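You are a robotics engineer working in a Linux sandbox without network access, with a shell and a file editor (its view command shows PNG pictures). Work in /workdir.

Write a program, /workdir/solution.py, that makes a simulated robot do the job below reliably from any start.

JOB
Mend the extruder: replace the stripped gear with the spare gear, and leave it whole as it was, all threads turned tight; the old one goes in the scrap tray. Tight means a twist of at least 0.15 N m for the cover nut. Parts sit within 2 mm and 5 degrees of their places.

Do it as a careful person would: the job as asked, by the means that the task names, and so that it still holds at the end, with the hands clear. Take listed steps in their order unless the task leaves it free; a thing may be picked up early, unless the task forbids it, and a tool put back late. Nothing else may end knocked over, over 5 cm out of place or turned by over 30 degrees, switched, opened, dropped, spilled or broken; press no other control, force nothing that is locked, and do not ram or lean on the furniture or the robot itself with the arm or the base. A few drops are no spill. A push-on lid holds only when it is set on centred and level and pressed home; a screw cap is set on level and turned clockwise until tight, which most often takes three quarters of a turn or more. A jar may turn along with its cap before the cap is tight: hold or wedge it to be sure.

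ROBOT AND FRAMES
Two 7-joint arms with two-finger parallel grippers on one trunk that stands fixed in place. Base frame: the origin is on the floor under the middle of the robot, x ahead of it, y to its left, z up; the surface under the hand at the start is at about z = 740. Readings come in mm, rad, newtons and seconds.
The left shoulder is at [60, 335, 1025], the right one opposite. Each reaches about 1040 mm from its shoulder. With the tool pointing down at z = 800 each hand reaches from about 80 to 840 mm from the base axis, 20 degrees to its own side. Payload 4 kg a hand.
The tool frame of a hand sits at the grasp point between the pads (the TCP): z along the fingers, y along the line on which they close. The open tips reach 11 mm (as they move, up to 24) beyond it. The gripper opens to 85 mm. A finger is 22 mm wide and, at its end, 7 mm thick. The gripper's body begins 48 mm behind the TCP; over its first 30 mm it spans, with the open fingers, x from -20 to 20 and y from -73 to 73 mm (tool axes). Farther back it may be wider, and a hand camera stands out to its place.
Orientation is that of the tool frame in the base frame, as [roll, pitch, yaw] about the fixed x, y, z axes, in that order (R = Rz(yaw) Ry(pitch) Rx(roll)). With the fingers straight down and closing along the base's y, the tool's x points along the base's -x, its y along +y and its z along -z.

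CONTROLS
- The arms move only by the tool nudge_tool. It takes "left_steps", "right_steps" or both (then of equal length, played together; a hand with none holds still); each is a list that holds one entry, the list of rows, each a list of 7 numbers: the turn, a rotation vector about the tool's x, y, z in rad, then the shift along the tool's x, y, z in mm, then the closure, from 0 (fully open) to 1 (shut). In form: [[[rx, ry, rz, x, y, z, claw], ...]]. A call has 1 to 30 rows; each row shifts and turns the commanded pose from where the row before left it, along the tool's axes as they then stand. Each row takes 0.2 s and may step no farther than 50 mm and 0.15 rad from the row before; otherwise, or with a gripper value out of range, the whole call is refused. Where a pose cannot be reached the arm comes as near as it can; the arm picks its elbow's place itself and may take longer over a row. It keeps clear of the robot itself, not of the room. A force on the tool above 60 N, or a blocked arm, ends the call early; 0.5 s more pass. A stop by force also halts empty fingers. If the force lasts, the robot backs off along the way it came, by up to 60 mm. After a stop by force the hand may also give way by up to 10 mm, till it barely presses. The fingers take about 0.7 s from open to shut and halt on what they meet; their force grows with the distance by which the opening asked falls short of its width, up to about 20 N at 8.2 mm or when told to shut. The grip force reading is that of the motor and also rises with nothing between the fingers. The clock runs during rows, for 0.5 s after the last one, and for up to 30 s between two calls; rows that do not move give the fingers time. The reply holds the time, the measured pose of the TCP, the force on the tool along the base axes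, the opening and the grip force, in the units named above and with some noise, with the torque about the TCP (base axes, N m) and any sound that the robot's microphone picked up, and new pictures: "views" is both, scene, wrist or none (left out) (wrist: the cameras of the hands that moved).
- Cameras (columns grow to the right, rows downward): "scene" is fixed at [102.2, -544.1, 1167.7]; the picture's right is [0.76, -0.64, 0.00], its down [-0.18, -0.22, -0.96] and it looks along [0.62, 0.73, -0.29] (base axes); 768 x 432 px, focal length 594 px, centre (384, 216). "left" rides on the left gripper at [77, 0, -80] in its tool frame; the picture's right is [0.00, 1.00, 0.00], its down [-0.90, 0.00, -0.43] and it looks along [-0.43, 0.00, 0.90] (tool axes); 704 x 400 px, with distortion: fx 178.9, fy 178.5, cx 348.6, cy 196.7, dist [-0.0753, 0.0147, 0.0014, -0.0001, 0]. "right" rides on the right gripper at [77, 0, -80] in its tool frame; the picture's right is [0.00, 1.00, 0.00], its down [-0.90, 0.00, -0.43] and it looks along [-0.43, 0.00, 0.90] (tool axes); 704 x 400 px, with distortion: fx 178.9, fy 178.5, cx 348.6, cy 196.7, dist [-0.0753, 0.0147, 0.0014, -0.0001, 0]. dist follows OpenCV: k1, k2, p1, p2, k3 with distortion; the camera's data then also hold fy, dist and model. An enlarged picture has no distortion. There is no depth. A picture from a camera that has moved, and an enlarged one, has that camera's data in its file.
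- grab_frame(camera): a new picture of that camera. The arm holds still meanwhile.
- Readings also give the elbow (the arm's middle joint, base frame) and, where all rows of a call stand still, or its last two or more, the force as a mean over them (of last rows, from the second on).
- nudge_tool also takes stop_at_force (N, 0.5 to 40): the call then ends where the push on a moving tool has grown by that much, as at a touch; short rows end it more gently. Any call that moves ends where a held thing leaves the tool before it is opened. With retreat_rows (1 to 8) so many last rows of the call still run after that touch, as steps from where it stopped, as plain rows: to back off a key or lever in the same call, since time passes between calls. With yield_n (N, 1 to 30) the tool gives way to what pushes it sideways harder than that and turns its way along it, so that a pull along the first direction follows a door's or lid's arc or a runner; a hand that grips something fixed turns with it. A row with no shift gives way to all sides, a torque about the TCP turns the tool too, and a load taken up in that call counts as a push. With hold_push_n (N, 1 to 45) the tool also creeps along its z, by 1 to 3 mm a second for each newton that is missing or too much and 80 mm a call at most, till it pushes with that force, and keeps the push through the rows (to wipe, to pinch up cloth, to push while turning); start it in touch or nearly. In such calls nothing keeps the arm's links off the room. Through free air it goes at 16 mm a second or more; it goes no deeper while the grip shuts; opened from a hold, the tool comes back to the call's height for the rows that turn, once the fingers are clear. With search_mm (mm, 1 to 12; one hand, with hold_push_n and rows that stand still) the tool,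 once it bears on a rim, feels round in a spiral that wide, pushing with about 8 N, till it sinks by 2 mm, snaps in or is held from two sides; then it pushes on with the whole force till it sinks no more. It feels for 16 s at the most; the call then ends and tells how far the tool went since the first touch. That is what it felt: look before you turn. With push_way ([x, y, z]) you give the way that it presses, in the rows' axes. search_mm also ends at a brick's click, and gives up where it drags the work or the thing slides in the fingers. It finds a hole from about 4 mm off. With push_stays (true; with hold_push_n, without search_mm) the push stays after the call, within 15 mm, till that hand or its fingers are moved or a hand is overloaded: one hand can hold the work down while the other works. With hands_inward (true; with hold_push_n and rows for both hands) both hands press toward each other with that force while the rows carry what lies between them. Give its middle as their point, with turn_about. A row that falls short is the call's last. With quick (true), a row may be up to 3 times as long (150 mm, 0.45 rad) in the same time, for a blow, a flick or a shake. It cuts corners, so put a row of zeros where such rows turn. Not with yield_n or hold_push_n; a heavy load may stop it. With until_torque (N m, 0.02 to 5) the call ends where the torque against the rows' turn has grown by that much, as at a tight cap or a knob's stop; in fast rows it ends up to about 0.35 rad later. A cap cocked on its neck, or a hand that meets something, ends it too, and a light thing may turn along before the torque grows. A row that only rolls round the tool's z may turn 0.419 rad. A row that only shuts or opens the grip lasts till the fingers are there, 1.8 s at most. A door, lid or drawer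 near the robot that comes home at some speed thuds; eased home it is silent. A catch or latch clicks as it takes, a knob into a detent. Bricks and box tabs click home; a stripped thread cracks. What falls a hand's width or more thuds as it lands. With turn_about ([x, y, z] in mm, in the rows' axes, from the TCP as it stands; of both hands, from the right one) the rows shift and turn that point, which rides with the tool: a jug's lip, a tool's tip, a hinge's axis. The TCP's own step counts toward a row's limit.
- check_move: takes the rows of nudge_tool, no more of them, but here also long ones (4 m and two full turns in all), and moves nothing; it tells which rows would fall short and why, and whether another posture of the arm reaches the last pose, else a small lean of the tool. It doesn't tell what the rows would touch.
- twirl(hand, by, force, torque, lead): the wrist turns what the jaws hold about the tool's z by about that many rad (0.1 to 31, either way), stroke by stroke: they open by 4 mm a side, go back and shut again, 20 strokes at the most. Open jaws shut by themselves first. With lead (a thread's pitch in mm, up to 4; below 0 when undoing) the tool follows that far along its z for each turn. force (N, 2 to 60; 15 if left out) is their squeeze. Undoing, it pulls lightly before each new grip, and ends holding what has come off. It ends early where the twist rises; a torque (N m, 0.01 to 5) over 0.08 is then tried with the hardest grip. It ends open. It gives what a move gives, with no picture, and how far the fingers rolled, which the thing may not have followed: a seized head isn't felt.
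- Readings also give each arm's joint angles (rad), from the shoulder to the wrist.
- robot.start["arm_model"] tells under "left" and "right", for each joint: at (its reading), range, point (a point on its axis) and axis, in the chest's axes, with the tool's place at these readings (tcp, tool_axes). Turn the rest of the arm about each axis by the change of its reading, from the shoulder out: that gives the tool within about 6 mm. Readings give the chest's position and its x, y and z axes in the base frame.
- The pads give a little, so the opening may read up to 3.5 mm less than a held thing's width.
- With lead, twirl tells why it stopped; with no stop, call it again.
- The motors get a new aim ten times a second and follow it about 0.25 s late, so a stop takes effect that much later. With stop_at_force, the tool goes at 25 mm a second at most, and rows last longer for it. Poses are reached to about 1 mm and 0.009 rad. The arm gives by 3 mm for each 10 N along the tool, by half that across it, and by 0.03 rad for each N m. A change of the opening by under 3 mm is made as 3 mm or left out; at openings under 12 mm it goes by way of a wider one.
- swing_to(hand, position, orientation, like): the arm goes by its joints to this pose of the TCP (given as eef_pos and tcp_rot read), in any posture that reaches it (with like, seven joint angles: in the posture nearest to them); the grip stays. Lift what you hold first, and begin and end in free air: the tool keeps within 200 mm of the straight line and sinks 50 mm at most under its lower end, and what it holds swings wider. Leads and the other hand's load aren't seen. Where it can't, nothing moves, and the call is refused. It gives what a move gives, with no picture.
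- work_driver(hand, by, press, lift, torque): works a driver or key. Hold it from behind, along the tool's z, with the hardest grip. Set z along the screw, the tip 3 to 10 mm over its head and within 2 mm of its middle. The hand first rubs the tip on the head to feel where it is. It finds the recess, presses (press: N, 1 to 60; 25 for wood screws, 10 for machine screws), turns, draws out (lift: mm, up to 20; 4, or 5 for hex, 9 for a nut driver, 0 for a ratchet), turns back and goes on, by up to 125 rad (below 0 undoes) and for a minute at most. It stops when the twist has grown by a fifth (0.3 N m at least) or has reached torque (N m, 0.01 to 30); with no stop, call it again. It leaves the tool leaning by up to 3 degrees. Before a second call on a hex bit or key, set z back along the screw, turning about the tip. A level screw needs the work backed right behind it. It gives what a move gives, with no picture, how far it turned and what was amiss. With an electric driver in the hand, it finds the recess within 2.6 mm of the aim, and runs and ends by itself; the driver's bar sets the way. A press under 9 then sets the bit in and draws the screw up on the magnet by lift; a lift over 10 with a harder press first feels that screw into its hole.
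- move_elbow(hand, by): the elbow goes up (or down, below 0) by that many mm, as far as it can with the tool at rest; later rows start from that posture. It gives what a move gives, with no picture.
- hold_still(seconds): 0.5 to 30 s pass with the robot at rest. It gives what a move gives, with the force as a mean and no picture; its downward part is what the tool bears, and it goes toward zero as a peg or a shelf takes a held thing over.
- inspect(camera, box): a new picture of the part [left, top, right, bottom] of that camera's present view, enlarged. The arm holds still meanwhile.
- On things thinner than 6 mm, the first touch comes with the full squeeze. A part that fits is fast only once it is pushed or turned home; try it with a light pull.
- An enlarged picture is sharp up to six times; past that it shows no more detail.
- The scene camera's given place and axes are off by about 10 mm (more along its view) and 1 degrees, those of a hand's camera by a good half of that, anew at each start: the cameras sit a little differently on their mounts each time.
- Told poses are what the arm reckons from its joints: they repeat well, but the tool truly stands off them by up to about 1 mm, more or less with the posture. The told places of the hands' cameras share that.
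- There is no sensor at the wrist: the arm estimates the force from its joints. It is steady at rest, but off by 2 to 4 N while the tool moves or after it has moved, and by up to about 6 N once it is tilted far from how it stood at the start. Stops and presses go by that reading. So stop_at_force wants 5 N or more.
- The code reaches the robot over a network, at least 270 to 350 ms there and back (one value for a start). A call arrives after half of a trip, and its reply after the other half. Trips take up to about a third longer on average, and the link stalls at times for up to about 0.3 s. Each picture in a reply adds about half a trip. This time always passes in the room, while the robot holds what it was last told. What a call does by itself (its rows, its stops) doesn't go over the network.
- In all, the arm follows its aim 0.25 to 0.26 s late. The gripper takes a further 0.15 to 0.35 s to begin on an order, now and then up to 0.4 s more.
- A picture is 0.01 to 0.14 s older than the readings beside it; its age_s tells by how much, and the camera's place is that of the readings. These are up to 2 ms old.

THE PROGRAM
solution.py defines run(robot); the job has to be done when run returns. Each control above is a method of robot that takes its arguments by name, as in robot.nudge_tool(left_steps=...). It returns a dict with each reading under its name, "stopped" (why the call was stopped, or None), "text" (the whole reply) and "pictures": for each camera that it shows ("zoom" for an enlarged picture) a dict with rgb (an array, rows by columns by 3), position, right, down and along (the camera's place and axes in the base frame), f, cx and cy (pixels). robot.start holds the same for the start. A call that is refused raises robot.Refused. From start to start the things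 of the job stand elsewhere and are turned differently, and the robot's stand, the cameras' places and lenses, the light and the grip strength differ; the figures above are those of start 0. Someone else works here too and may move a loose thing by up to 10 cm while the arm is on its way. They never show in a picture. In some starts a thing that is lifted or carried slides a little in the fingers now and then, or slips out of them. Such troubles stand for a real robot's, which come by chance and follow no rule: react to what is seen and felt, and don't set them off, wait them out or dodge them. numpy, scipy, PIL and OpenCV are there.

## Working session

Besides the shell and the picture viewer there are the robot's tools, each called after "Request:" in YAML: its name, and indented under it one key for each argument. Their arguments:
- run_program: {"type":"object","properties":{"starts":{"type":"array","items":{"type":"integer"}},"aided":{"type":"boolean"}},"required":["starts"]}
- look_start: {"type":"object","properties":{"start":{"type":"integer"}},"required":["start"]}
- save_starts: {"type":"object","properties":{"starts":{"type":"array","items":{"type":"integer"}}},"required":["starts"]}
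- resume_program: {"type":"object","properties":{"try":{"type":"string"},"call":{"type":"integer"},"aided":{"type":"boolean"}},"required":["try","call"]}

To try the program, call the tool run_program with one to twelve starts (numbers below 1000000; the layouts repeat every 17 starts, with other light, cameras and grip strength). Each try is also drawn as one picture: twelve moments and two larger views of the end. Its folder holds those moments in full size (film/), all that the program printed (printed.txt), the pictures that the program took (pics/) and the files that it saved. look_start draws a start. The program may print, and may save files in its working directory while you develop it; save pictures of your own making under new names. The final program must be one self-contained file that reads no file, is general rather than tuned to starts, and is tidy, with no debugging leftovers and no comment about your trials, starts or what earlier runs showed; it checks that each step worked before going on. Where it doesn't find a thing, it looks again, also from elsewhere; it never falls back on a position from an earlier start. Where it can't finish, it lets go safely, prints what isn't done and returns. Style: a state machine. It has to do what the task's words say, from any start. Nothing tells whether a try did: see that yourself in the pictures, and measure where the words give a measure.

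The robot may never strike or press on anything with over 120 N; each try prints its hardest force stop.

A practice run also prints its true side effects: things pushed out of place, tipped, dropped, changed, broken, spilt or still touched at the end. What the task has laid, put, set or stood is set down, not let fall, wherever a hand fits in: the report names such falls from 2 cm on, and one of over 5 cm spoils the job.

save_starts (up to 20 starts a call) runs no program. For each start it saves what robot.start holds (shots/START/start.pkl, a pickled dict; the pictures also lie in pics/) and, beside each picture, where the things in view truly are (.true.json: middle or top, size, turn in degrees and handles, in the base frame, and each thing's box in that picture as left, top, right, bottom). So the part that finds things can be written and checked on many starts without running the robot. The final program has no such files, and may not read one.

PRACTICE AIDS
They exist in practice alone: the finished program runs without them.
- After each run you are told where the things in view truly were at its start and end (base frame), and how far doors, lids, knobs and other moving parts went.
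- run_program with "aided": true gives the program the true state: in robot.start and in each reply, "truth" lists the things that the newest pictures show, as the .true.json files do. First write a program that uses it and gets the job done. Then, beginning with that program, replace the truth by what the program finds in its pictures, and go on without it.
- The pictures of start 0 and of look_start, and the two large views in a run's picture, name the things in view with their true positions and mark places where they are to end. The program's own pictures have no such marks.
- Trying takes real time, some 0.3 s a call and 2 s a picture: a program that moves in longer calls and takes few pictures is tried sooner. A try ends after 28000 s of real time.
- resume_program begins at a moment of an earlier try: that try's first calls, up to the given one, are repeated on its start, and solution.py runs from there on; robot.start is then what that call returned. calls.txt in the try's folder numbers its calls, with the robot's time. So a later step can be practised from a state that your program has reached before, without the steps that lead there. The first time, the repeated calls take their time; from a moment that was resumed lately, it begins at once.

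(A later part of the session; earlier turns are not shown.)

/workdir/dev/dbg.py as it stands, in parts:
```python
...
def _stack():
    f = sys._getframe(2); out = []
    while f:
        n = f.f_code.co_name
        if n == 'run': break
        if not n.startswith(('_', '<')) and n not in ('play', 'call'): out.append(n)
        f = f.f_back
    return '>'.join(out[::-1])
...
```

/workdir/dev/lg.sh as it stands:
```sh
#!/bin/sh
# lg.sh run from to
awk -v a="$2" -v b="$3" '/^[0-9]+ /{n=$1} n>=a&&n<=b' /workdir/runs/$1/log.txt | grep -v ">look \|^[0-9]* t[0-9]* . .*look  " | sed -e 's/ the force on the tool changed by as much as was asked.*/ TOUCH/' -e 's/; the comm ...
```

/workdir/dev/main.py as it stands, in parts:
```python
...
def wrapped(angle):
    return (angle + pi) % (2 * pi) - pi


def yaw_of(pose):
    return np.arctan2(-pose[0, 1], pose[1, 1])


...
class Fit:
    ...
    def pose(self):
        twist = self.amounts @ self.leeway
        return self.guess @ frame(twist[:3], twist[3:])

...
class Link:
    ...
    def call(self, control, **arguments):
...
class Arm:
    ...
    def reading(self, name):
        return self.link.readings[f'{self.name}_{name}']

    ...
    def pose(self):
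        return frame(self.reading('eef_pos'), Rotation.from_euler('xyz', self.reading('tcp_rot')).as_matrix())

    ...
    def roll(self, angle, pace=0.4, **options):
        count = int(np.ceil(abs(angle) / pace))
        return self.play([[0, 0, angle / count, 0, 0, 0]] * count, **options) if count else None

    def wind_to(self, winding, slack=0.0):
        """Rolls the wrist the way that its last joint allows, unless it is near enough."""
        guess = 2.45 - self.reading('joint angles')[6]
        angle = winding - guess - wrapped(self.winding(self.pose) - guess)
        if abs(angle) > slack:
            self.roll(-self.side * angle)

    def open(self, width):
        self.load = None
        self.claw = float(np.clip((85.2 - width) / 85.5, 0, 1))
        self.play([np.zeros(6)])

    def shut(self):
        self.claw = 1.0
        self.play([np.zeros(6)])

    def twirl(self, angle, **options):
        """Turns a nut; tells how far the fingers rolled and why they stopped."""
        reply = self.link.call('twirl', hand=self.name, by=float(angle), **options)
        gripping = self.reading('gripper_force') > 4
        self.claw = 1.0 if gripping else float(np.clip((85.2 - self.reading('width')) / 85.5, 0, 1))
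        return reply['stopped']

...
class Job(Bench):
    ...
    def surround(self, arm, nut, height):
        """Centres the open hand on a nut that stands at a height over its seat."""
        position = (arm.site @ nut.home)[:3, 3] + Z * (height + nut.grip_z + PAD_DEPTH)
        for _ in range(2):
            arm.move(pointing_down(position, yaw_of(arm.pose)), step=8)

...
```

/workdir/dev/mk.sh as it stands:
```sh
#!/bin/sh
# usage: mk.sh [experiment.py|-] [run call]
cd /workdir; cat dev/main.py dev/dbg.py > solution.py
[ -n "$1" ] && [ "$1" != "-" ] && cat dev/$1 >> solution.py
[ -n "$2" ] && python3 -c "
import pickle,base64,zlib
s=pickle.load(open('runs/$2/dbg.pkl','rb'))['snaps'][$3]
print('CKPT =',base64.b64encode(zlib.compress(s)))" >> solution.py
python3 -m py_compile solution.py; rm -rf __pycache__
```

```bash
cd /workdir; grep -B7 -A12 -m1 "SETBACK the spare" runs/017_start8/log.txt | cut -c1-200
```

```text
159 t638 l state>fit_gear>take>reach_for>lower>move  [705.5, 10.2, 809.8] y0.36 F [-0.4, 0.0, 0.6] Tz -0.19 w 27.8 0.0  
160 t639 l state>fit_gear>take>reach_for>lower>move  [705.2, 11.0, 807.8] y0.37 F [-0.6, -0.5, -0.9] Tz -0.19 w 27.8 0.0  
161 t641 l state>fit_gear>take>reach_for>lower>feel {'stop_at_force': 6} [705.1, 10.5, 786.4] y0.37 F [-0.9, -1.2, 2.1] Tz -0.32 w 27.8 0.0  
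162 t642 l state>fit_gear>take>reach_for>lower>feel {'stop_at_force': 6} [705.3, 10.4, 783.8] y0.36 F [-0.8, 0.3, 1.4] Tz -0.31 w 27.8 0.1  
163 t644 l state>fit_gear>take>grasp>shut  [705.4, 10.4, 784.3] y0.36 F [-0.9, 0.4, 1.4] Tz -0.33 w 14.1 20.3  
166 t647 l state>fit_gear>take>lift>feel {'stop_at_force': 14} [705.4, 10.6, 789.8] y0.36 F [-1.3, 1.1, -0.4] Tz -0.28 w 14.1 20.2  
167 t649 l state>fit_gear>take>lift>rise>move  [705.2, 10.2, 903.5] y0.36 F [-1.4, -0.2, -0.3] Tz -0.26 w 0.0 17.3 stopped in row 4 (left hand): the held thing left the tool; the commanded pose is now
!!! SETBACK the spare gear left the fingers
=== STATE fit_gear after call 167
168 t651 l state>fit_gear>take>reach_for>open  [705.2, 10.2, 903.8] y0.36 F [-1.1, -0.5, 0.0] Tz -0.21 w 28.1 0.1  
169 t653 l state>fit_gear>take>reach_for>travel>move  [703.2, 9.6, 940.7] y0.16 F [0.6, 0.8, -0.5] Tz -0.26 w 28.1 0.1  
      TRUTH spare gear [723.0, -115.0, 759.0] yaw -35.0 tilt 23
   171 FIT measure spare gear q0.16 [713.8  -1.1 879.7] y2.9 l0.1 moved [  6.6 -12.1   0.1] err [ -9.2 113.9 120.7] tyaw -35.0 ttilt 23.0
172 t657 l state>fit_gear>take>reach_for>search>travel>move  [709.8, 24.7, 939.8] y0.29 F [-0.8, -1.1, -1.5] Tz -0.22 w 28.1 0.1  
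      TRUTH spare gear [723.0, -116.0, 759.0] yaw -35.0 tilt 23
   174 SPOTS spare gear [[720, -110], [972, -250], [770, -138], [976, -378], [902, 384]]
      TRUTH spare gear [723.0, -117.0, 759.0] yaw -35.0 tilt 23
   176 FIT measure spare gear q0.24 [ 726.5 -115.1  759.3] y3.5 l0.0 moved [ 6.5 -5.1  0.2] err [3.5 1.9 0.3] tyaw -35.0 ttilt 23.0
      TRUTH spare gear [723.0, -118.0, 759.0] yaw -35.0 tilt 23
   178 FIT measure spare gear q0.16 [ 966.8 -242.   759.1] y3.2 l0.0 moved [-5.2  8.  -0.1] err [ 243.8 -124.     0.1] tyaw -35.0 ttilt 23.0
```

```bash
cd /workdir; sed -i "s/if not n.startswith(('_', '<')) and n not in ('play', 'call')/if not n.startswith(('_', '<')) and n not in ('play', 'call', 'state', 'experiment')/" dev/dbg.py; sed -i 's/\[a-z_\]\*>\/\\1 \//\\(state>\\)\\?[a-z_]*>\/\\1 \//' dev/lg.sh; grep -h "STATE" runs/017_start0/log.txt | tr '\n' ' ' | sed 's/=== STATE//g;s/after call//g'; dev/lg.sh 017_start0 100 300 150 | grep -v "TRUTH\|rise>move\|travel>move\|>open"
```

```text
 survey  0  unscrew  55  unscrew  77  unscrew  102  lift_cover  102  scrap_gear  124  fit_gear  149  fit_cover  177  screw_on  204  screw_on  276  screw_on  349  check  349 100 t551 l park>set_down>feel f6 [509.9,50.2,768.3] y0.52 F [0.3,-0.2,1.4] T 0.09 w 21.8 19.7 stopped in row 7 (left hand): TOUCH
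102 t554 l park>set_down>release>move  [509.6,50.1,798.3] y0.52 F [0.8,-1.1,0.3] T 0.06 w 38.1 0.0  
=== STATE unscrew after call 102
=== STATE lift_cover after call 102
   107 FIT measure cover q0.61 [631.   23.4 825.7] y90.1 l0.0 moved [-0.3  0.2  0.3] err [0.  0.4 0.7] tyaw -90.0 ttilt 0.0
   107 FIT measure cover q0.48 [631.   23.4 825.8] y-89.9 l0.0 moved [-0.3  0.2  0.4] err [0.  0.4 0.8] tyaw -90.0 ttilt 0.0
108 t563 l take>reach_for>move  [630.8,23.3,882.1] y1.57 F [0.6,-0.7,1.2] T 0.09 w 40.8 0.1  
   110 FIT measure cover q0.62 [631.   23.7 826.1] y90.1 l0.0 moved [-0.   0.3  0.4] err [0.  0.7 1.1] tyaw -90.0 ttilt 0.0
   110 FIT measure cover q0.50 [631.   23.7 826.2] y-89.9 l0.0 moved [-0.   0.3  0.4] err [0.  0.7 1.2] tyaw -90.0 ttilt 0.0
111 t567 l take>reach_for>lower>move  [631.3,23.6,871.5] y1.57 F [1.2,-1.4,1.9] T -0.06 w 40.8 0.1  
112 t568 l take>reach_for>lower>move  [632.0,23.8,870.1] y1.57 F [-0.3,-0.2,0.8] T 0.02 w 40.8 0.0  
113 t570 l take>reach_for>lower>feel f6 [630.2,23.8,847.8] y1.58 F [0.0,-1.3,1.4] T 0.03 w 40.8 0.1  
114 t571 l take>reach_for>lower>feel f6 [630.7,23.1,845.6] y1.57 F [-0.4,-0.4,1.1] T 0.09 w 40.8 0.1  
115 t573 l take>grasp>shut  [631.0,23.5,846.1] y1.57 F [-0.3,-0.2,1.1] T 0.1 w 32.0 20.3  
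118 t578 l take>lift>feel f14 [631.0,23.1,872.2] y1.57 F [1.1,-0.2,0.9] T 0.01 w 32.0 19.9  
122 t585 l park>set_down>feel f6 [414.8,-49.5,766.3] y1.57 F [0.7,0.0,1.2] T 0.06 w 32.0 19.9 stopped in row 7 (left hand): TOUCH
124 t588 l park>set_down>release>move  [415.0,-49.1,796.1] y1.57 F [0.4,-0.7,0.1] T 0.02 w 41.5 0.1  
=== STATE scrap_gear after call 124
   129 FIT measure stripped gear q0.71 [631.1  13.5 808.4] y84.0 l0.0 moved [-0.2  0.3 -0. ] err [0.1 0.5 0.4] tyaw -84.0 ttilt 0.0
130 t597 l reach_for>move  [632.0,12.2,869.0] y1.05 F [1.4,-0.4,1.7] T 0.14 w 28.6 0.0  
   132 FIT measure stripped gear q0.73 [631.1  13.5 808.7] y84.0 l0.0 moved [-0.  -0.1  0.3] err [0.1 0.5 0.7] tyaw -84.0 ttilt 0.0
133 t600 l reach_for>lower>move  [631.2,12.9,857.5] y1.05 F [1.1,-0.3,0.7] T 0.07 w 28.6 0.1  
134 t601 l reach_for>lower>move  [631.9,14.2,856.5] y1.05 F [0.4,-0.7,0.0] T -0.03 w 28.6 0.0  
135 t603 l reach_for>lower>feel f6 [630.9,13.7,833.8] y1.05 F [0.9,-0.1,1.8] T 0.15 w 28.6 0.0  
136 t604 l reach_for>lower>feel f6 [631.0,13.5,832.7] y1.05 F [1.2,-0.3,2.0] T 0.1 w 28.6 0.0  
137 t606 l grasp>shut  [631.1,13.5,833.0] y1.05 F [1.3,-0.2,2.2] T 0.1 w 13.6 19.8  
140 t611 l lift>feel f14 [630.8,13.3,859.1] y1.05 F [1.6,-0.1,0.5] T 0.05 w 13.6 19.8  
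   145 FIT measure scrap tray q0.97 [593.8 160.1 759.5] y80.1 l0.0 moved [-0.3  0.1  0.4] err [-0.2  0.1  1.5] tyaw 170.0 ttilt 0.0
146 t618 l set_down>move  [594.1,160.2,801.8] y0.56 F [1.0,-0.8,1.6] T 0.03 w 13.6 19.7  
147 t621 l set_down>feel f6 [594.0,160.1,788.2] y0.56 F [0.0,-1.0,2.6] T 0.08 w 13.6 20.1 stopped in row 6 (left hand): TOUCH
149 t624 l set_down>release>move  [593.5,160.2,817.9] y0.56 F [0.4,0.1,0.1] T 0.0 w 27.9 0.0  
=== STATE fit_gear after call 149
151 t628 l take>reach_for>use>stand_by>move  [388.9,299.4,1019.7] y0.50 F [0.2,-0.7,0.9] T 0.0 w 27.9 0.1  
   155 FIT measure spare gear q0.89 [706.  -97.7 759.8] y-3.2 l0.0 moved [ 0.1 -0.4  0.4] err [-0.  -0.7  0.8] tyaw -147.0 ttilt 0.0
156 t637 r take>reach_for>move  [706.3,-98.5,819.5] y-0.69 F [-0.1,0.5,-1.7] T -0.01 w 27.5 0.1  
   158 FIT measure spare gear q0.90 [705.8 -97.6 760. ] y-3.2 l0.0 moved [-0.2  0.1  0.2] err [-0.2 -0.6  1. ] tyaw -147.0 ttilt 0.0
159 t640 r take>reach_for>lower>move  [706.0,-97.8,809.2] y-0.68 F [0.5,0.3,-0.7] T 0.14 w 27.5 0.0  
160 t641 r take>reach_for>lower>move  [706.0,-97.7,807.2] y-0.68 F [1.3,-0.2,-0.7] T 0.12 w 27.5 0.0  
161 t643 r take>reach_for>lower>feel f6 [705.4,-97.2,786.2] y-0.68 F [-0.1,0.0,-0.6] T 0.15 w 27.5 0.1  
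162 t644 r take>reach_for>lower>feel f6 [706.2,-97.8,782.9] y-0.68 F [-0.2,0.1,-1.9] T 0.25 w 27.5 0.1  
163 t646 r take>grasp>shut  [706.2,-97.7,783.2] y-0.68 F [0.1,0.4,-1.6] T 0.25 w 13.9 19.6  
166 t649 r take>lift>feel f14 [705.9,-97.8,789.6] y-0.68 F [-0.9,-0.7,-3.2] T -0.09 w 13.9 19.9  
   171 FIT check_grip spare gear q0.76 [630.8  13.8 829.5] y-83.9 l0.1 moved [ 0.1 -0.1 -0.3] err [ 0.8 -0.2  0.5] tyaw 132.0 ttilt 0.0
172 t658 r insert>lower>move  [630.6,12.6,846.1] y-2.10 F [0.1,0.0,-1.0] T -0.01 w 13.9 19.4  
173 t659 r insert>lower>move  [631.6,13.7,842.9] y-2.09 F [0.3,-0.1,-1.0] T 0.02 w 13.9 19.8  
174 t661 r insert>lower>feel f6 [631.4,13.0,840.3] y-2.09 F [0.4,-0.5,-1.0] T 0.12 w 13.9 19.9 stopped in row 4 (right hand): TOUCH
175 t662 r insert>lower>feel f6 [631.4,12.8,832.1] y-2.10 F [-0.7,-1.3,2.6] T 0.08 w 13.9 19.4  
177 t666 r insert>release>move  [630.3,13.4,860.2] y-2.10 F [0.9,-0.2,-1.2] T -0.11 w 27.5 0.1  
=== STATE fit_cover after call 177
   182 FIT measure cover q0.93 [415.6 -49.6 745.9] y89.9 l0.0 moved [-0.4 -1.6  0.5] err [ 0.6 -0.6  0.9] tyaw -90.0 ttilt 0.0
   182 FIT measure cover q0.63 [415.6 -49.5 745.6] y-90.1 l0.0 moved [-0.4 -1.5  0.2] err [ 0.6 -0.5  0.6] tyaw -90.0 ttilt 0.0
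183 t675 r take>reach_for>move  [415.2,-48.5,801.3] y-1.57 F [0.9,-0.1,-1.1] T 0.16 w 40.8 0.2  
   185 FIT measure cover q0.91 [415.1 -49.5 746. ] y89.9 l0.0 moved [-0.5  0.1  0.1] err [ 0.1 -0.5  1. ] tyaw -90.0 ttilt 0.0
   185 FIT measure cover q0.62 [415.1 -49.4 745.7] y-90.1 l0.0 moved [-0.5  0.2 -0.1] err [ 0.1 -0.4  0.7] tyaw -90.0 ttilt 0.0
186 t678 r take>reach_for>lower>move  [414.6,-49.5,791.3] y-1.57 F [0.3,-0.3,-1.2] T 0.1 w 40.8 0.0  
187 t679 r take>reach_for>lower>move  [415.2,-49.8,789.3] y-1.57 F [-0.2,-0.5,-0.5] T 0.05 w 40.8 0.1  
188 t681 r take>reach_for>lower>feel f6 [415.4,-49.1,768.1] y-1.57 F [-0.6,0.7,-1.3] T 0.21 w 40.8 0.0  
189 t682 r take>reach_for>lower>feel f6 [415.0,-50.0,765.2] y-1.57 F [-0.8,0.2,-1.5] T 0.04 w 40.8 0.1  
190 t684 r take>grasp>shut  [415.0,-50.0,765.2] y-1.57 F [-1.1,0.4,-1.3] T 0.03 w 32.0 20.2  
193 t687 r take>lift>feel f14 [415.1,-49.8,771.8] y-1.57 F [-0.8,-0.3,-2.0] T -0.02 w 32.0 19.9  
   198 FIT check_grip cover q0.80 [631.1  23.4 860. ] y89.9 l0.2 moved [-0.1  0.3  0.3] err [ 0.1 -0.6  2. ] tyaw -90.0 ttilt 0.0
199 t695 r insert>lower>move  [631.3,22.2,870.9] y-1.57 F [-0.5,-0.8,-1.9] T 0.12 w 32.0 20.4  
200 t696 r insert>lower>move  [630.7,23.2,868.1] y-1.57 F [0.4,-0.5,-1.5] T 0.16 w 32.0 19.4  
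201 t699 r insert>lower>feel f6 [631.4,22.2,847.5] y-1.57 F [-0.1,0.8,-1.3] T 0.15 w 32.0 19.9  
202 t700 r insert>lower>feel f6 [632.0,22.5,845.5] y-1.57 F [-0.7,-0.3,4.0] T 0.11 w 32.0 19.9  
204 t703 r insert>release>move  [631.9,22.1,873.0] y-1.57 F [-0.1,-1.0,-2.1] T -0.14 w 41.5 0.0  
=== STATE screw_on after call 204
   209 FIT measure cover nut q0.83 [545.8 -89.4 749.7] y-30.0 l0.0 moved [-0.2  0.6 -0.2] err [-0.2 -0.4  0.2] tyaw -90.0 ttilt 0.0
210 t712 r take>reach_for>move  [545.6,-89.2,801.6] y-0.52 F [0.1,-0.7,0.0] T 0.2 w 38.4 0.1  
   212 FIT measure cover nut q0.83 [545.8 -89.7 749.5] y-30.0 l0.0 moved [ 0.1 -0.3 -0.2] err [-0.2 -0.7  0. ] tyaw -90.0 ttilt 0.0
213 t715 r take>reach_for>lower>move  [546.2,-89.3,792.0] y-0.53 F [-0.9,-0.5,-0.5] T -0.05 w 38.4 0.0  
214 t716 r take>reach_for>lower>move  [545.6,-89.9,789.9] y-0.52 F [-0.2,0.4,-0.1] T 0.01 w 38.4 0.0  
215 t718 r take>reach_for>lower>feel f6 [545.9,-90.2,768.7] y-0.52 F [0.1,-1.2,-1.3] T 0.12 w 38.4 0.0  
216 t720 r take>reach_for>lower>feel f6 [545.7,-89.8,765.6] y-0.52 F [0.5,-0.5,-1.7] T 0.06 w 38.4 0.0  
217 t721 r take>grasp>shut  [545.8,-89.8,765.8] y-0.52 F [0.5,-0.5,-1.7] T 0.07 w 21.8 19.8  
220 t724 r take>lift>feel f14 [546.4,-89.2,772.4] y-0.52 F [-0.2,0.5,-2.9] T 0.01 w 21.8 19.5  
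   225 FIT check_grip cover nut q0.62 [631.9 -21.5 864.7] y-30.0 l0.4 moved [0.1 0.1 0.1] err [ 0.9 -0.5 -0.8] tyaw -88.0 ttilt 1.0
226 t732 r insert>lower>move  [630.7,-22.1,873.9] y-0.52 F [-0.7,0.3,-0.7] T 0.02 w 21.8 19.9  
227 t733 r insert>lower>move  [631.0,-21.6,871.1] y-0.52 F [-0.1,0.1,-1.0] T 0.04 w 21.8 19.5  
228 t735 r insert>lower>feel f6 [631.9,-22.0,859.7] y-0.52 F [-0.4,0.6,0.0] T 0.19 w 21.8 19.9  
230 t738 r insert>release>move  [631.1,-22.2,889.4] y-0.52 F [-0.1,-0.9,-1.7] T -0.14 w 38.8 0.1  
   232 FIT nut_height cover nut q0.72 [631.4 -21.8 844.4] y90.0 l0.0 moved [ 0.  -0.   1.5] err [ 0.4  0.2 -0.1] tyaw -88.0 ttilt 0.0
233 t741 r run_down>surround>move  [631.2,-22.1,860.4] y-0.52 F [0.4,1.1,-0.4] T 0.2 w 38.8 0.1  
234 t742 r run_down>surround>move  [631.5,-22.1,861.7] y-0.52 F [0.8,1.4,-1.0] T 0.18 w 38.8 0.1  
235 t806 r run_down>twirl {'by': 31.0,'lead': 0.8,'force': 20,'torque': 0.2} [631.1,-21.8,861.9] y0.69 F [-0.4,-0.7,-1.3] T 0.09 w 32.6 0.0  fingers r
   237 FIT nut_height cover nut q0.72 [631.3 -21.7 842.3] y90.0 l0.0 moved [-0.   0.1 -0.6] err [ 0.3 -0.7  0.8] tyaw -18.0 ttilt 0.0
238 t809 r run_down>surround>move  [631.1,-21.8,858.1] y0.69 F [-0.4,0.6,-1.6] T 0.16 w 32.6 0.1  
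239 t810 r run_down>surround>move  [631.3,-21.5,859.5] y0.69 F [-0.5,0.2,-1.9] T 0.08 w 32.6 0.1  
240 t882 r run_down>twirl {'by': 20.990001148424582,'lead': 0.8,'force': 20,'torque': 0.2} [631.2,-22.3,858.1] y0.70 F [0.2,0.3,-0.6] T 0.07 w 32.6 0.
   242 FIT nut_height cover nut q0.73 [631.4 -21.8 840.4] y90.0 l0.0 moved [ 0.1 -0.  -2.6] err [0.4 0.2 0.9] tyaw 162.0 ttilt 0.0
243 t885 r run_down>surround>move  [631.3,-21.9,857.0] y0.70 F [0.0,0.6,-1.0] T 0.07 w 32.6 0.2  
244 t886 r run_down>surround>move  [631.3,-21.7,857.1] y0.70 F [0.2,0.5,-0.9] T 0.07 w 32.6 0.1  
245 t924 r run_down>twirl {'by': 5.51067057010021,'lead': 0.8,'force': 20,'torque': 0.2} [631.4,-21.9,857.2] y3.10 F [-0.8,0.1,-1.7] T 0.14 w 32.6 0.1
   247 FIT nut_height cover nut q0.78 [631.4 -21.8 839.7] y90.0 l0.0 moved [ 0.  -0.  -3.2] err [0.4 0.2 0.2] tyaw -104.0 ttilt 0.0
248 t928 r tighten>wind_to>roll  [631.9,-22.4,857.8] y-1.69 F [-0.2,0.1,0.1] T 0.16 w 32.6 0.1  
249 t929 r tighten>surround>move  [630.1,-21.8,855.8] y-1.70 F [-0.5,0.3,-0.5] T 0.22 w 32.6 0.1  
250 t930 r tighten>surround>move  [631.5,-21.5,856.9] y-1.70 F [-1.3,0.1,-0.9] T 0.21 w 32.6 0.1  
251 t931 r tighten>shut  [631.3,-21.4,855.9] y-1.70 F [-2.1,-0.3,-0.3] T 0.22 w 21.8 19.7  
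252 t934 r tighten>roll {'until_torque': 0.3} [631.7,-21.9,854.6] y-3.10 F [-0.9,-1.5,-5.1] T 0.05 w 22.1 19.5  
254 t939 r tighten>wind_to>roll  [631.9,-21.6,856.0] y-1.70 F [-0.3,1.0,-0.5] T 0.09 w 32.3 0.1  
255 t940 r tighten>shut  [631.1,-21.6,855.6] y-1.71 F [-0.9,1.0,-0.4] T 0.1 w 21.8 20.1  
256 t943 r tighten>roll {'until_torque': 0.3} [632.2,-21.8,854.3] y-3.10 F [1.8,0.3,-1.5] T 0.31 w 22.1 20.1  
258 t946 r tighten>wind_to>roll  [631.4,-21.9,855.9] y-1.70 F [0.6,0.6,-0.6] T -0.03 w 32.3 0.0  
259 t948 r tighten>shut  [631.3,-21.7,856.0] y-1.70 F [0.4,0.2,-0.1] T -0.08 w 21.8 20.2  
260 t949 r tighten>roll {'until_torque': 0.3} [631.3,-21.5,855.9] y-1.79 F [0.2,-0.6,-1.0] T 0.02 w 22.1 19.8 stopped in row 2 (right hand): the torqu
262 t951 r tighten>wind_to>roll  [631.6,-21.6,856.2] y-1.70 F [0.4,0.0,-1.1] T 0.08 w 32.0 0.1  
263 t953 r tighten>shut  [631.3,-21.5,855.9] y-1.70 F [-0.4,-0.5,-0.8] T 0.14 w 21.8 19.9  
264 t957 r tighten>roll {'until_torque': 0.3} [631.7,-22.1,854.5] y-3.10 F [0.6,-2.0,-3.8] T 0.12 w 22.1 20.3  
266 t961 r tighten>wind_to>roll  [631.6,-22.1,856.5] y-1.69 F [-0.5,-0.1,-1.7] T 0.16 w 32.3 0.1  
267 t963 r tighten>shut  [631.2,-21.7,856.2] y-1.70 F [-0.4,-0.2,-1.3] T 0.12 w 21.8 19.1  
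268 t965 r tighten>roll {'until_torque': 0.3} [631.2,-21.9,854.4] y-3.10 F [-0.4,-1.4,-1.3] T 0.13 w 22.1 19.7  
270 t968 r tighten>wind_to>roll  [631.9,-22.1,855.5] y-1.69 F [0.9,-0.1,-1.6] T 0.2 w 32.3 0.0  
271 t970 r tighten>shut  [631.4,-21.8,855.4] y-1.70 F [-0.1,-0.3,-1.3] T 0.14 w 21.8 19.0  
272 t973 r tighten>roll {'until_torque': 0.3} [631.7,-22.0,854.5] y-3.09 F [0.7,0.4,-5.0] T 0.24 w 22.1 19.8  
   275 FIT nut_height cover nut q0.80 [631.3 -21.8 839.9] y90.0 l0.0 moved [-0. -0. -3.] err [0.3 0.2 0.4] tyaw -109.0 ttilt 0.0
=== STATE screw_on after call 276
277 t983 r take>reach_for>use>stand_by>wind_to>roll  [631.9,-21.7,887.0] y-0.50 F [-0.1,-0.7,-1.0] T 0.17 w 32.3 0.0  
278 t987 r take>reach_for>use>stand_by>move  [389.4,-298.6,1021.6] y-0.51 F [0.1,0.5,-1.7] T 0.01 w 32.3 0.0  
   282 FIT measure cover nut q0.82 [509.8  50.2 749.6] y30.0 l0.0 moved [-0.2  0.2 -0.3] err [-0.2  0.2  0.1] tyaw 87.0 ttilt 0.0
283 t994 l take>reach_for>move  [509.3,50.3,801.3] y0.52 F [-0.1,-0.6,0.7] T 0.12 w 38.1 0.1  
   285 FIT measure cover nut q0.85 [510.2  50.3 749.3] y30.0 l0.0 moved [ 0.4  0.1 -0.3] err [ 0.2  0.3 -0.2] tyaw 87.0 ttilt 0.0
286 t998 l take>reach_for>lower>move  [509.9,50.4,791.6] y0.52 F [1.7,-0.3,1.6] T 0.17 w 38.1 0.1  
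287 t998 l take>reach_for>lower>move  [510.2,50.4,789.0] y0.53 F [1.5,-0.4,0.7] T 0.23 w 38.1 0.0  
288 t1001 l take>reach_for>lower>feel f6 [510.5,50.8,768.7] y0.52 F [1.2,-0.9,1.7] T 0.0 w 38.1 0.1  
289 t1002 l take>reach_for>lower>feel f6 [510.1,49.8,765.7] y0.52 F [0.5,-0.9,1.2] T -0.02 w 38.1 0.0  
290 t1003 l take>grasp>shut  [510.2,49.8,765.9] y0.52 F [0.5,-0.9,1.1] T -0.02 w 21.8 19.9  
293 t1007 l take>lift>feel f14 [510.6,49.4,772.0] y0.52 F [1.4,-0.6,0.5] T -0.06 w 21.8 19.9  
   298 FIT check_grip cover nut q0.65 [630.9  68.8 864.4] y29.9 l0.2 moved [-0.  -0.1 -0.4] err [-0.1  0.8 -0.1] tyaw 88.0 ttilt 1.0
299 t1016 l insert>lower>move  [631.2,68.3,875.6] y0.52 F [0.6,-1.7,0.7] T -0.1 w 21.8 19.5  
300 t1016 l insert>lower>move  [631.3,68.1,871.3] y0.52 F [0.9,-1.0,0.7] T 0.02 w 21.8 19.8  
```

```bash
cd /workdir; for s in 3 7; do n=$(grep -m1 "STATE screw_on" runs/017_start$s/log.txt | awk '{print $NF}'); dev/lg.sh 017_start$s $n 900 260 | grep "twirl\|nut_height\|tighten>roll\|SETBACK\|STATE" | sed -e "s/'force.*} \[[^]]*\]//" -e 's/tighten>roll {[^}]*} \[[^]]*\] y[-0-9.]*//' -e 's/FIT nut_height cover nut//' -e 's/y90.. l0.0 moved \[[^]]*\]//' | cut -c1-170 | awk '/ F \[/&&!/twirl/{for(i=1;i<=NF;i++) if($i=="T") printf "T%s%s ",$(i+1),($0~/stopped/?"*":""); next} {print}'; echo; done
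```

```text
=== STATE screw_on after call 203
   231  q0.72 [ 680.6 -121.9  843.4]  err [-0.4 -0.9 -1.1] tyaw -88.0 ttilt 0.0
234 t813 r run_down>twirl {'by': 31.0,'lead': 0.8, y0.51 F [0.5,-0.7,-1.3] T 0.15 w 32.4 0.1  fingers rolled: 17.802 | strokes: 6
   236  q0.49 [ 680.5 -121.5  843.3]  err [-0.5 -0.5  1.8] tyaw -30.0 ttilt 0.0
!!! SETBACK the nut is not on its stud
=== STATE screw_on after call 237
!!! SETBACK the cover nut does not come free
=== STATE screw_on after call 255
   257  q0.72 [ 680.5 -121.9  841.1]  err [-0.5 -0.9 -0.4] tyaw -30.0 ttilt 0.0
260 t913 r run_down>twirl {'by': 19.12807976742638,'lead': 0.8, y0.53 F [-1.3,0.0,-1.2] T 0.12 w 32.9 0.1  fingers rolled: 17.802 | strokes: 6
   262  q0.51 [ 680.6 -121.5  840.9]  err [-0.4 -0.5  1.4] tyaw 30.0 ttilt 0.0
265 t942 r run_down>twirl {'by': 17.819377465389458,'lead': 0.8, y2.34 F [-0.5,-0.5,-0.9] T -0.01 w 33.6 0.0 the twist at the wrist rose to the torque asked for fingers r
   267  q0.71 [ 680.9 -121.4  839.7]  err [-0.1 -0.4  0.2] tyaw -105.0 ttilt 0.0
T-0.02* T0.07* T0.06*    283  q0.77 [ 680.6 -121.5  839.2]  err [-0.4 -0.5 -0.3] tyaw -124.0 ttilt 0.0
=== STATE screw_on after call 284
   312  q0.72 [680.5 -32.  842.9]  err [-0.5 -1.  -1.6] tyaw -89.0 ttilt 0.0
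315 t1073 r run_down>twirl {'by': 31.0,'lead': 0.8, y0.87 F [-0.9,-0.7,-1.7] T 0.12 w 32.4 0.0  fingers rolled: 17.453 | strokes: 6
   317  q0.51 [680.5 -31.6 842.7]  err [-0.5 -0.6  0.2] tyaw -8.0 ttilt 0.0
320 t1148 r run_down>twirl {'by': 31.0,'lead': 0.8, y0.69 F [-0.9,-1.0,-0.1] T 0.0 w 32.4 0.1  fingers rolled: 15.882 | strokes: 6
   322  q0.41 [680.3 -31.5 841.4]  err [-0.7 -0.5  1.9] tyaw 161.0 ttilt 0.0
!!! SETBACK the nut is not on its stud
=== STATE screw_on after call 323
!!! SETBACK the cover nut does not come free

=== STATE screw_on after call 213
   241  q0.78 [581.1  29.6 844.2]  err [ 0.1  0.6 -0.3] tyaw -90.0 ttilt 0.0
244 t826 l run_down>twirl {'by': 31.0,'lead': 0.8, y-0.69 F [-1.1,0.9,0.5] T -0.09 w 32.9 0.0  fingers rolled: 13.788 | strokes: 5
   246  q0.73 [581.2  29.4 842.6]  err [0.2 0.4 0.1] tyaw -160.0 ttilt 0.0
249 t903 l run_down>twirl {'by': 24.11454109032799,'lead': 0.8, y-0.52 F [0.1,1.1,0.6] T -0.08 w 32.9 0.0  fingers rolled: 15.533 | strokes: 6
   251  q0.75 [581.2  29.5 840.7]  err [0.2 0.5 0.2] tyaw 30.0 ttilt 0.0
254 t969 l run_down>twirl {'by': 9.696136616594147,'lead': 0.8, y0.85 F [-1.0,0.9,-0.1] T -0.05 w 32.9 0.0 the twist at the wrist rose to the torque asked for fingers rol
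   256  q0.77 [581.1  29.7 839.5]  err [ 0.1  0.7 -0. ] tyaw -107.0 ttilt 0.0
T0.01 T0.13 T-0.27 T0.04 T0.09 T-0.17 T-0.05 T-0.03 T-0.24 T-0.3* !!! SETBACK the nut does not get tight
=== STATE screw_on after call 300
   302  q0.76 [581.1  29.5 840.1]  err [0.1 0.5 0.6] tyaw -114.0 ttilt 0.0
305 t1074 l run_down>twirl {'by': 4.804729559402105,'lead': 0.8, y2.83 F [0.1,0.2,-0.8] T -0.08 w 32.9 0.1 the twist at the wrist rose to the torque asked for fingers rol
   307  q0.72 [581.   29.5 839.8]  err [-0.   0.5  0.3] tyaw -115.0 ttilt 0.0
T-0.35* T-0.14* T-0.12*    323  q0.71 [581.1  29.5 839.6]  err [0.1 0.5 0.1] tyaw -115.0 ttilt 0.0
=== STATE screw_on after call 324
   352  q0.79 [581.2 119.5 844. ]  err [ 0.2  0.5 -0.5] tyaw 88.0 ttilt 0.0
355 t1212 l run_down>twirl {'by': 31.0,'lead': 0.8, y-0.69 F [-0.1,1.8,-0.9] T -0.05 w 32.9 0.0  fingers rolled: 16.93 | strokes: 6
   357  q0.73 [581.1 119.5 842.1]  err [ 0.1  0.5 -0.4] tyaw -160.0 ttilt 0.0
360 t1288 l run_down>twirl {'by': 20.38664636364474,'lead': 0.8, y-0.52 F [-1.2,-0.3,-1.7] T -0.09 w 32.9 0.1  fingers rolled: 15.533 | strokes: 6
   362  q0.76 [581.1 119.4 840.1]  err [ 0.1  0.4 -0.4] tyaw 30.0 ttilt 0.0
T-0.06 T-0.15 T-0.02 T-0.25* T0.03 T-0.2 T-0.09* T-0.1 T-0.04 T0.05 !!! SETBACK the nut does not get tight
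=== STATE screw_on after call 406
   408  q0.80 [581.  119.6 840.3]  err [-0.   0.6  0.8] tyaw 53.0 ttilt 0.0
411 t1404 l run_down>twirl {'by': 6.5495291293567615,'lead': 0.8, y-0.31 F [-0.2,0.2,-1.5] T -0.13 w 32.9 0.2  fingers rolled: 6.545 | strokes: 3
   413  q0.74 [581.1 119.4 839.6]  err [0.1 0.4 0.1] tyaw 51.0 ttilt 0.0
T-0.12* T-0.29* T-0.27 T0.31    433  q0.73 [581.  119.6 839.4]  err [-0.   0.6 -0.1] tyaw 50.0 ttilt 0.0
=== STATE screw_on after call 434
=== STATE check after call 434
```

```bash
cd /workdir; for r in 007 008 009 010 011 012; do echo "== $r $(wc -l < runs/${r}_start0/printed.txt)"; grep -h "rolled" runs/${r}_start0/printed.txt | cut -c1-220 | tail -6; done
```

```text
== 007 54
== 008 61
   |fingers rolled: 17.977 | strokes: 6
   |fingers rolled: 16.057 | strokes: 6
   |fingers rolled: 9.25 | strokes: 5
   |fingers rolled: 3.875 | strokes: 4 | stopped: the twist at the wrist rose to the torque asked for
== 009 31
   |fingers rolled: 3.002 | strokes: 3
   |fingers rolled: 3.002 | strokes: 3
   |fingers rolled: 3.002 | strokes: 2
   |fingers rolled: 3.002 | strokes: 3
   |fingers rolled: 3.002 | strokes: 3
   |fingers rolled: 3.002 | strokes: 3
== 010 26
== 011 12
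== 012 21
```

```bash
cd /workdir; for r in 009 010 011 012; do echo "== $r"; sed -n '/^def run/,$p' runs/${r}_start0/solution.py | cut -c1-200 | tail -22; cut -c1-170 runs/${r}_start0/printed.txt | tail -32; done
```

```text
== 009
def run(robot):
    b=B(robot)
    h='right'; b.claw[h]=.62
    b.rel(h,[0,0,2]); b.show(h)
    def still(tag):
        b.call('hold_still',seconds=.6); b.show(h,tag)
    def yaw():
        r=b.call('grab_frame',camera=h); print('   nut',[(t['centre'],t['yaw']) for t in find(r['truth'],'cover nut') if t['centre'][2]>800])
    still('free'); b.move(h,claw=1.); still('shut')
    for i in range(8):
        b.move(h,R=b.cmd[h][1]@Rot.from_euler('z',.02).as_matrix(),rstep=.01); still('turn')
    yaw()
    b.move(h,claw=.62); still('open')
    for tq in (.25,.3,.4,.55,.8,1.2):
        r=b.call('twirl',hand=h,by=3,lead=1.0,torque=tq); b.show(h,'twirl %.2f'%tq); txt(r); yaw()
 t 894.7 [631.8, -21.0, 859.5] [-3.133, 0.008, -2.616] F [-0.1, -0.2, -1.8] T [0.02, 0.11, 0.02] w 33.7 0.1 j7 -2.876 stop None
free t 896.2 [631.9, -21.0, 859.6] [-3.133, 0.008, -2.616] F [-0.1, 0.0, -1.6] T [-0.02, 0.12, 0.02] w 33.7 0.0 j7 -2.876 stop None
shut t 899.1 [632.0, -21.3, 859.7] [-3.133, 0.008, -2.616] F [0.6, -1.4, -1.5] T [0.01, 0.16, -0.04] w 22.1 19.5 j7 -2.876 stop None
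turn t 901.9 [632.1, -21.3, 859.7] [-3.133, 0.011, -2.627] F [0.6, 0.1, -1.8] T [-0.04, 0.12, 0.14] w 22.1 19.8 j7 -2.885 stop None
turn t 904.8 [632.1, -21.3, 859.7] [-3.133, 0.01, -2.649] F [0.0, -0.5, -1.9] T [-0.11, 0.19, 0.06] w 22.1 19.4 j7 -2.906 stop None
turn t 907.5 [632.0, -21.3, 859.7] [-3.131, 0.012, -2.667] F [2.4, -1.6, -1.9] T [-0.06, 0.19, 0.12] w 22.1 20.2 j7 -2.923 stop None
turn t 910.4 [632.0, -21.4, 859.6] [-3.135, 0.009, -2.693] F [2.0, -1.8, -1.4] T [-0.1, 0.14, 0.17] w 22.1 20.1 j7 -2.946 stop None
turn t 913.1 [631.9, -21.5, 859.6] [-3.135, 0.01, -2.714] F [-0.4, -1.0, -1.2] T [-0.04, 0.07, 0.13] w 22.1 19.5 j7 -2.965 stop None
turn t 915.7 [632.0, -21.4, 859.6] [-3.133, 0.01, -2.73] F [0.0, -0.8, -1.0] T [0.05, 0.08, 0.13] w 22.1 19.4 j7 -2.981 stop None
turn t 918.6 [631.9, -21.4, 859.6] [-3.131, 0.012, -2.747] F [2.6, -1.5, -1.0] T [0.07, 0.12, 0.08] w 22.1 19.9 j7 -2.997 stop None
turn t 921.2 [631.9, -21.5, 859.6] [-3.131, 0.011, -2.768] F [1.8, -2.8, -1.2] T [0.16, 0.05, 0.1] w 21.8 19.9 j7 -3.018 stop None
   nut [([631.0, -22.0, 837.0], -129.0)]
open t 924.6 [632.0, -21.1, 859.5] [-3.133, 0.011, -2.768] F [-0.2, -1.2, -1.3] T [0.11, -0.04, 0.15] w 32.6 0.1 j7 -3.018 stop None
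twirl 0.25 t 953.5 [631.7, -22.2, 859.8] [-3.128, -0.014, -0.539] F [0.4, -0.7, -2.4] T [0.08, 0.17, -0.04] w 32.6 0.0 j7 -0.981 stop None
   |fingers rolled: 3.002 | strokes: 3
   nut [([631.0, -22.0, 837.0], -130.0)]
twirl 0.30 t 975.4 [631.5, -22.2, 859.7] [-3.121, 0.003, -1.442] F [0.0, -0.6, -1.5] T [0.12, 0.15, 0.09] w 33.3 0.1 j7 -1.798 stop None
   |fingers rolled: 3.002 | strokes: 3
   nut [([631.0, -22.0, 837.0], -132.0)]
twirl 0.40 t 995.2 [631.6, -21.7, 860.0] [-3.133, 0.019, -2.348] F [-0.4, -0.2, -1.9] T [0.03, -0.01, 0.15] w 33.3 0.0 j7 -2.621 stop None
   |fingers rolled: 3.002 | strokes: 2
   nut [([631.0, -22.0, 837.0], -133.0)]
twirl 0.55 t 1019.6 [631.1, -22.5, 860.0] [-3.131, 0.021, -2.21] F [0.2, 0.3, -1.6] T [-0.1, 0.23, 0.16] w 34.0 0.1 j7 -2.492 stop None
   |fingers rolled: 3.002 | strokes: 3
   nut [([631.0, -22.0, 837.0], -133.0)]
twirl 0.80 t 1044.8 [631.2, -21.8, 860.6] [-3.131, 0.016, -2.07] F [0.5, -0.1, -1.0] T [-0.04, 0.26, 0.1] w 33.7 0.1 j7 -2.37 stop None
   |fingers rolled: 3.002 | strokes: 3
   nut [([631.0, -22.0, 837.0], -134.0)]
twirl 1.20 t 1068.9 [631.1, -22.0, 861.0] [-3.131, 0.011, -1.929] F [-0.4, -0.9, -2.4] T [-0.03, 0.14, 0.17] w 32.6 0.1 j7 -2.244 stop None
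   |fingers rolled: 3.002 | strokes: 3
   nut [([631.0, -22.0, 837.0], -135.0)]
== 010
    h='right'; b.claw[h]=.62
    def yaw():
        r=b.call('grab_frame',camera=h); print('   nut',[(t['centre'],t['yaw']) for t in find(r['truth'],'cover nut') if t['centre'][2]>800])
    def roll(a,rs,**k):
        n=int(round(abs(a)/rs)); r=b.call('nudge_tool',right_steps=[[[0,0,a/n,0,0,0,b.claw[h]]]*n],**k); return r
    def T(): return b.last[h+'_ft_torque'][2]
    b.move(h); b.sync(h); yaw()
    b.move(h,[631.3,-21.7,855.5]); b.show(h)
    roll(-3,.3); b.move(h); b.show(h)
    for claw in (.62,1.,.62):
        b.claw[h]=claw; b.call('nudge_tool',right_steps=[[[0,0,0,0,0,0,claw]]]); b.show(h,'claw')
        L=[]
        for i in range(12):
            roll(.06,.02); L.append(T())
        print(claw,'T',L,'mean %.3f'%np.mean(L),'w',b.last[h+'_width']); yaw()
    for claw in (.62,1.):
        for tq in (.1,.15,.2,.25,.3,.4):
            b.claw[h]=.62; b.call('nudge_tool',right_steps=[[[0,0,0,0,0,0,.62]]]); 
            roll(-.7,.35); roll(.1,.05)
            b.claw[h]=claw; b.call('nudge_tool',right_steps=[[[0,0,0,0,0,0,claw]]]); j=b.last[h+'_tcp_rot'][2]; t0=T()
            r=roll(.6,.03,until_torque=tq); print('until',claw,tq,'turned %.3f'%(j-r[h+'_tcp_rot'][2]),'T',t0,T(),(r['stopped'] or '')[:60])
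        yaw()
   nut [([631.0, -22.0, 837.0], -129.0)]
 t 896.2 [631.2, -21.8, 855.2] [-3.134, 0.008, -2.616] F [0.3, -0.1, -0.6] T [-0.07, 0.2, 0.15] w 33.7 0.2 j7 -2.873 stop None
 t 900.8 [631.5, -21.7, 855.5] [3.14, -0.012, 0.389] F [-0.2, 0.3, -1.0] T [-0.11, 0.2, 0.08] w 33.7 0.0 j7 -0.457 stop None
claw t 901.9 [631.4, -21.7, 855.5] [3.14, -0.012, 0.389] F [-0.2, 0.3, -1.1] T [-0.11, 0.19, 0.09] w 33.7 0.1 j7 -0.457 stop None
0.62 T [0.03, 0.14, 0.14, -0.03, 0.04, 0.1, 0.09, 0.08, 0.03, 0.09, 0.04, 0.11] mean 0.072 w 33.7
   nut [([631.0, -22.0, 837.0], -129.0)]
claw t 921.4 [630.9, -21.8, 854.9] [-3.136, -0.012, -0.335] F [-0.8, -1.1, -1.0] T [-0.14, 0.07, 0.16] w 22.1 19.7 j7 -1.136 stop None
1.0 T [0.28, 0.19, 0.32, 0.31, 0.22, 0.28, 0.21, 0.14, 0.11, 0.28, 0.2, 0.23] mean 0.231 w 22.1
   nut [([631.0, -22.0, 837.0], -131.0)]
claw t 940.5 [631.1, -21.6, 855.4] [-3.133, -0.009, -1.053] F [0.0, -0.5, -1.1] T [-0.05, 0.15, 0.09] w 32.3 0.1 j7 -1.799 stop None
0.62 T [-0.04, 0.11, 0.15, 0.05, 0.04, 0.01, 0.04, 0.06, 0.17, 0.13, -0.02, 0.04] mean 0.062 w 32.3
   nut [([631.0, -22.0, 837.0], -131.0)]
until 0.62 0.1 turned 0.155 T 0.05 0.08 stopped in row 7 (right hand): the torque grew by the amount
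until 0.62 0.15 turned 0.599 T 0.08 0.19 
until 0.62 0.2 turned 0.597 T 0.06 -0.03 
until 0.62 0.25 turned 0.597 T 0.09 -0.06 
until 0.62 0.3 turned 0.607 T -0.04 0.1 
until 0.62 0.4 turned 0.597 T 0.08 0.09 
   nut [([631.0, -22.0, 837.0], -131.0)]
until 1.0 0.1 turned 0.237 T 0.09 0.03 stopped in row 10 (right hand): the torque grew by the amoun
until 1.0 0.15 turned 0.183 T 0.05 0.15 stopped in row 7 (right hand): the torque grew by the amount
until 1.0 0.2 turned 0.368 T 0.14 0.11 stopped in row 13 (right hand): the torque grew by the amoun
until 1.0 0.25 turned 0.596 T 0.23 0.29 
until 1.0 0.3 turned 0.598 T 0.15 0.22 
until 1.0 0.4 turned 0.595 T 0.17 0.16 
   nut [([631.0, -21.0, 837.0], -135.0)]
== 011
        b.claw[h]=c; b.call('nudge_tool',right_steps=[[[0,0,0,0,0,0,c]]])
    def T(): return b.last[h+'_ft_torque'][2]
    b.move(h); b.sync(h)
    b.move(h,[631.3,-21.7,855.5])
    roll(-3,.3); claw(1.)
    L=[]
    for i in range(11):
        b.call('nudge_tool',right_steps=[[[0,0,0,0,0,-1.5,1.]]]); L.append((b.last[h+'_eef_pos'][2],b.last[h+'_contact_force'][2]))
    print('pull',L)
    claw(.62); b.move(h); b.sync(h); b.move(h,[631.3,-21.7,856]); b.show(h)
    for rs in (.05,.15,.3,.41):
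        for k in range(2):
            claw(1.); roll(1.5,rs); t=T(); claw(.62); t2=T(); roll(-1.5,.3); print('speed',rs,'T',t,t2,'yaw',yaw())
    claw(1.)
    L=[]
    for i in range(8):
        roll(-.1,.05); L.append((round(b.last[h+'_tcp_rot'][2]*57.3),T(),yaw()))
    print('loosen',L)
    L=[]
    for i in range(12):
        roll(.1,.05); L.append((round(b.last[h+'_tcp_rot'][2]*57.3),T(),yaw()))
    print('tighten',L)
pull [(855.0, -1.6), (855.0, -5.8), (855.0, -9.7), (855.0, -11.9), (855.0, -14.2), (855.1, -16.7), (855.1, -17.1), (855.1, -17.3), (855.2, -16.8), (855.2, -17.7), (855.3,
 t 916.5 [630.4, -21.5, 872.6] [3.135, -0.014, 0.387] F [-0.4, 0.1, -2.3] T [0.03, 0.18, 0.05] w 32.6 0.1 j7 -0.45 stop None
speed 0.05 T 0.07 0.07 yaw [-129.0]
speed 0.05 T 0.01 0.01 yaw [-129.0]
speed 0.15 T -0.04 0.08 yaw [-129.0]
speed 0.15 T 0.03 0.03 yaw [-129.0]
speed 0.3 T 0.1 0.04 yaw [-129.0]
speed 0.3 T 0.1 0.04 yaw [-129.0]
speed 0.41 T 0.15 0.14 yaw [-129.0]
speed 0.41 T 0.14 0.19 yaw [-129.0]
loosen [(28, 0.09, [-129.0]), (34, -0.01, [-129.0]), (40, 0.13, [-129.0]), (46, 0.14, [-129.0]), (51, 0.13, [-129.0]), (57, 0.16, [-129.0]), (63, 0.03, [-129.0]), (68, 0.
tighten [(63, 0.1, [-129.0]), (57, 0.11, [-129.0]), (51, 0.1, [-129.0]), (45, 0.27, [-129.0]), (40, -0.01, [-129.0]), (34, 0.07, [-129.0]), (28, 0.09, [-129.0]), (23, 0.0
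== 012
        b.claw[h]=c; b.call('nudge_tool',right_steps=[[[0,0,0,0,0,0,c]]])
    def T(): return b.last[h+'_ft_torque'][2]
    def z(): return b.last[h+'_eef_pos'][2]
    b.move(h); b.sync(h)
    b.move(h,[631.3,-21.7,855.8])
    roll(-3,.3)
    for rs in (.05,.15,.3,.41):
        for k in range(2):
            claw(1.); roll(1.5,rs); t=T(); claw(.62); t2=T(); roll(-1.5,.3); print('speed',rs,'T',t,t2,'yaw',yaw(),z())
    claw(1.)
    L=[]
    for i in range(7):
        roll(-.1,.05); L.append((round(b.last[h+'_tcp_rot'][2]*57.3),T(),yaw()))
    print('loosen',L)
    L=[]
    for i in range(12):
        roll(.1,.05); L.append((round(b.last[h+'_tcp_rot'][2]*57.3),T(),yaw()))
    print('tighten',L)
    claw(.62); claw(1.)
    for i in range(4):
        r=b.call('nudge_tool',right_steps=[[[0,0,0,0,0,-2,1.]]*3]); print('pull',z(),r[h+'_contact_force'],r[h+'_width'],r['stopped']); txt(r)
    claw(.62); print(z()); claw(.62); print(z()); b.call('nudge_tool',right_steps=[[[0,0,0,0,0,-.1,.62]]]); print(z())
speed 0.05 T 0.05 0.04 yaw [-130.0] 855.0
speed 0.05 T 0.26 0.06 yaw [-131.0] 855.4
speed 0.15 T 0.2 0.05 yaw [-132.0] 854.7
speed 0.15 T 0.07 0.08 yaw [-132.0] 855.3
speed 0.3 T 0.16 0.07 yaw [-135.0] 854.4
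speed 0.3 T 0.09 0.01 yaw [-138.0] 855.0
speed 0.41 T 0.15 0.04 yaw [-138.0] 855.5
speed 0.41 T 0.06 0.11 yaw [-138.0] 854.4
loosen [(28, -0.16, [-138.0]), (34, 0.12, [-138.0]), (40, 0.01, [-138.0]), (45, 0.0, [-137.0]), (51, 0.08, [-137.0]), (57, 0.1, [-137.0]), (63, -0.04, [-137.0])]
tighten [(57, 0.26, [-137.0]), (52, 0.21, [-137.0]), (46, 0.26, [-137.0]), (40, 0.25, [-137.0]), (34, 0.03, [-137.0]), (29, 0.2, [-137.0]), (23, 0.25, [-137.0]), (17, 0.1
pull 855.0 [2.4, 1.7, -11.1] 22.1 None
   |right joints allow a turn about the tool's z of: [2.618, -4.189]
pull 855.0 [4.9, 3.7, -19.3] 22.1 None
   |right joints allow a turn about the tool's z of: [2.269, -4.189]
pull 855.0 [8.7, 5.1, -20.4] 22.1 None
   |right joints allow a turn about the tool's z of: [2.269, -4.189]
pull 855.1 [12.9, 6.1, -21.4] 22.1 None
   |right joints allow a turn about the tool's z of: [2.269, -4.189]
855.6
855.3
877.9
```

```bash
cd /workdir/dev && cat > x1.py <<'EOF'
def experiment(job, state):
    arm = job.arms[1]; nut = job.nuts[0]; job.active = arm; arm.load = None
    def yaw():
        r = job.link.call('grab_frame', camera=arm.name)
        return min((t for t in r['truth'] if t['name'] == 'cover nut' and 'centre' in t), key=lambda t: norm(np.array(t['centre']) - arm.pose[:3, 3]))['yaw']
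    def T():
        job.link.call('hold_still', seconds=1.0); return arm.reading('ft_torque')[2]
    def undo(to):
        y = yaw(); arm.open(32); arm.wind_to(2.0); job.surround(arm, nut, 0); arm.shut(); arm.roll(-np.radians(to - y), pace=.2)
    arm.open(32)
    for thr in (0.15, 0.2, 0.25, 0.3, 0.15, 0.2, 0.25, 0.3):
        undo(-70); arm.roll(.1, pace=.04); y0 = yaw(); h0 = yaw_of(arm.pose); t0 = T()
        s = arm.roll(1.2, pace=0.0401, until_torque=thr); t1 = arm.reading('ft_torque')[2]
        print('thr', thr, 'nut', y0, yaw(), 'hand %.0f' % np.degrees(wrapped(yaw_of(arm.pose) - h0)), bool(s), 'T', t0, t1, T(), 'w', arm.reading('width'), arm.reading('gripper_force'))
    undo(-70); arm.open(32)
    for f in (2, 4, 7, 10, 14, 18):
        s = arm.twirl(0.8, force=f); print('force', f, yaw(), s)
EOF
./mk.sh x1.py 017_start3 255
```

```text
(no output)
```

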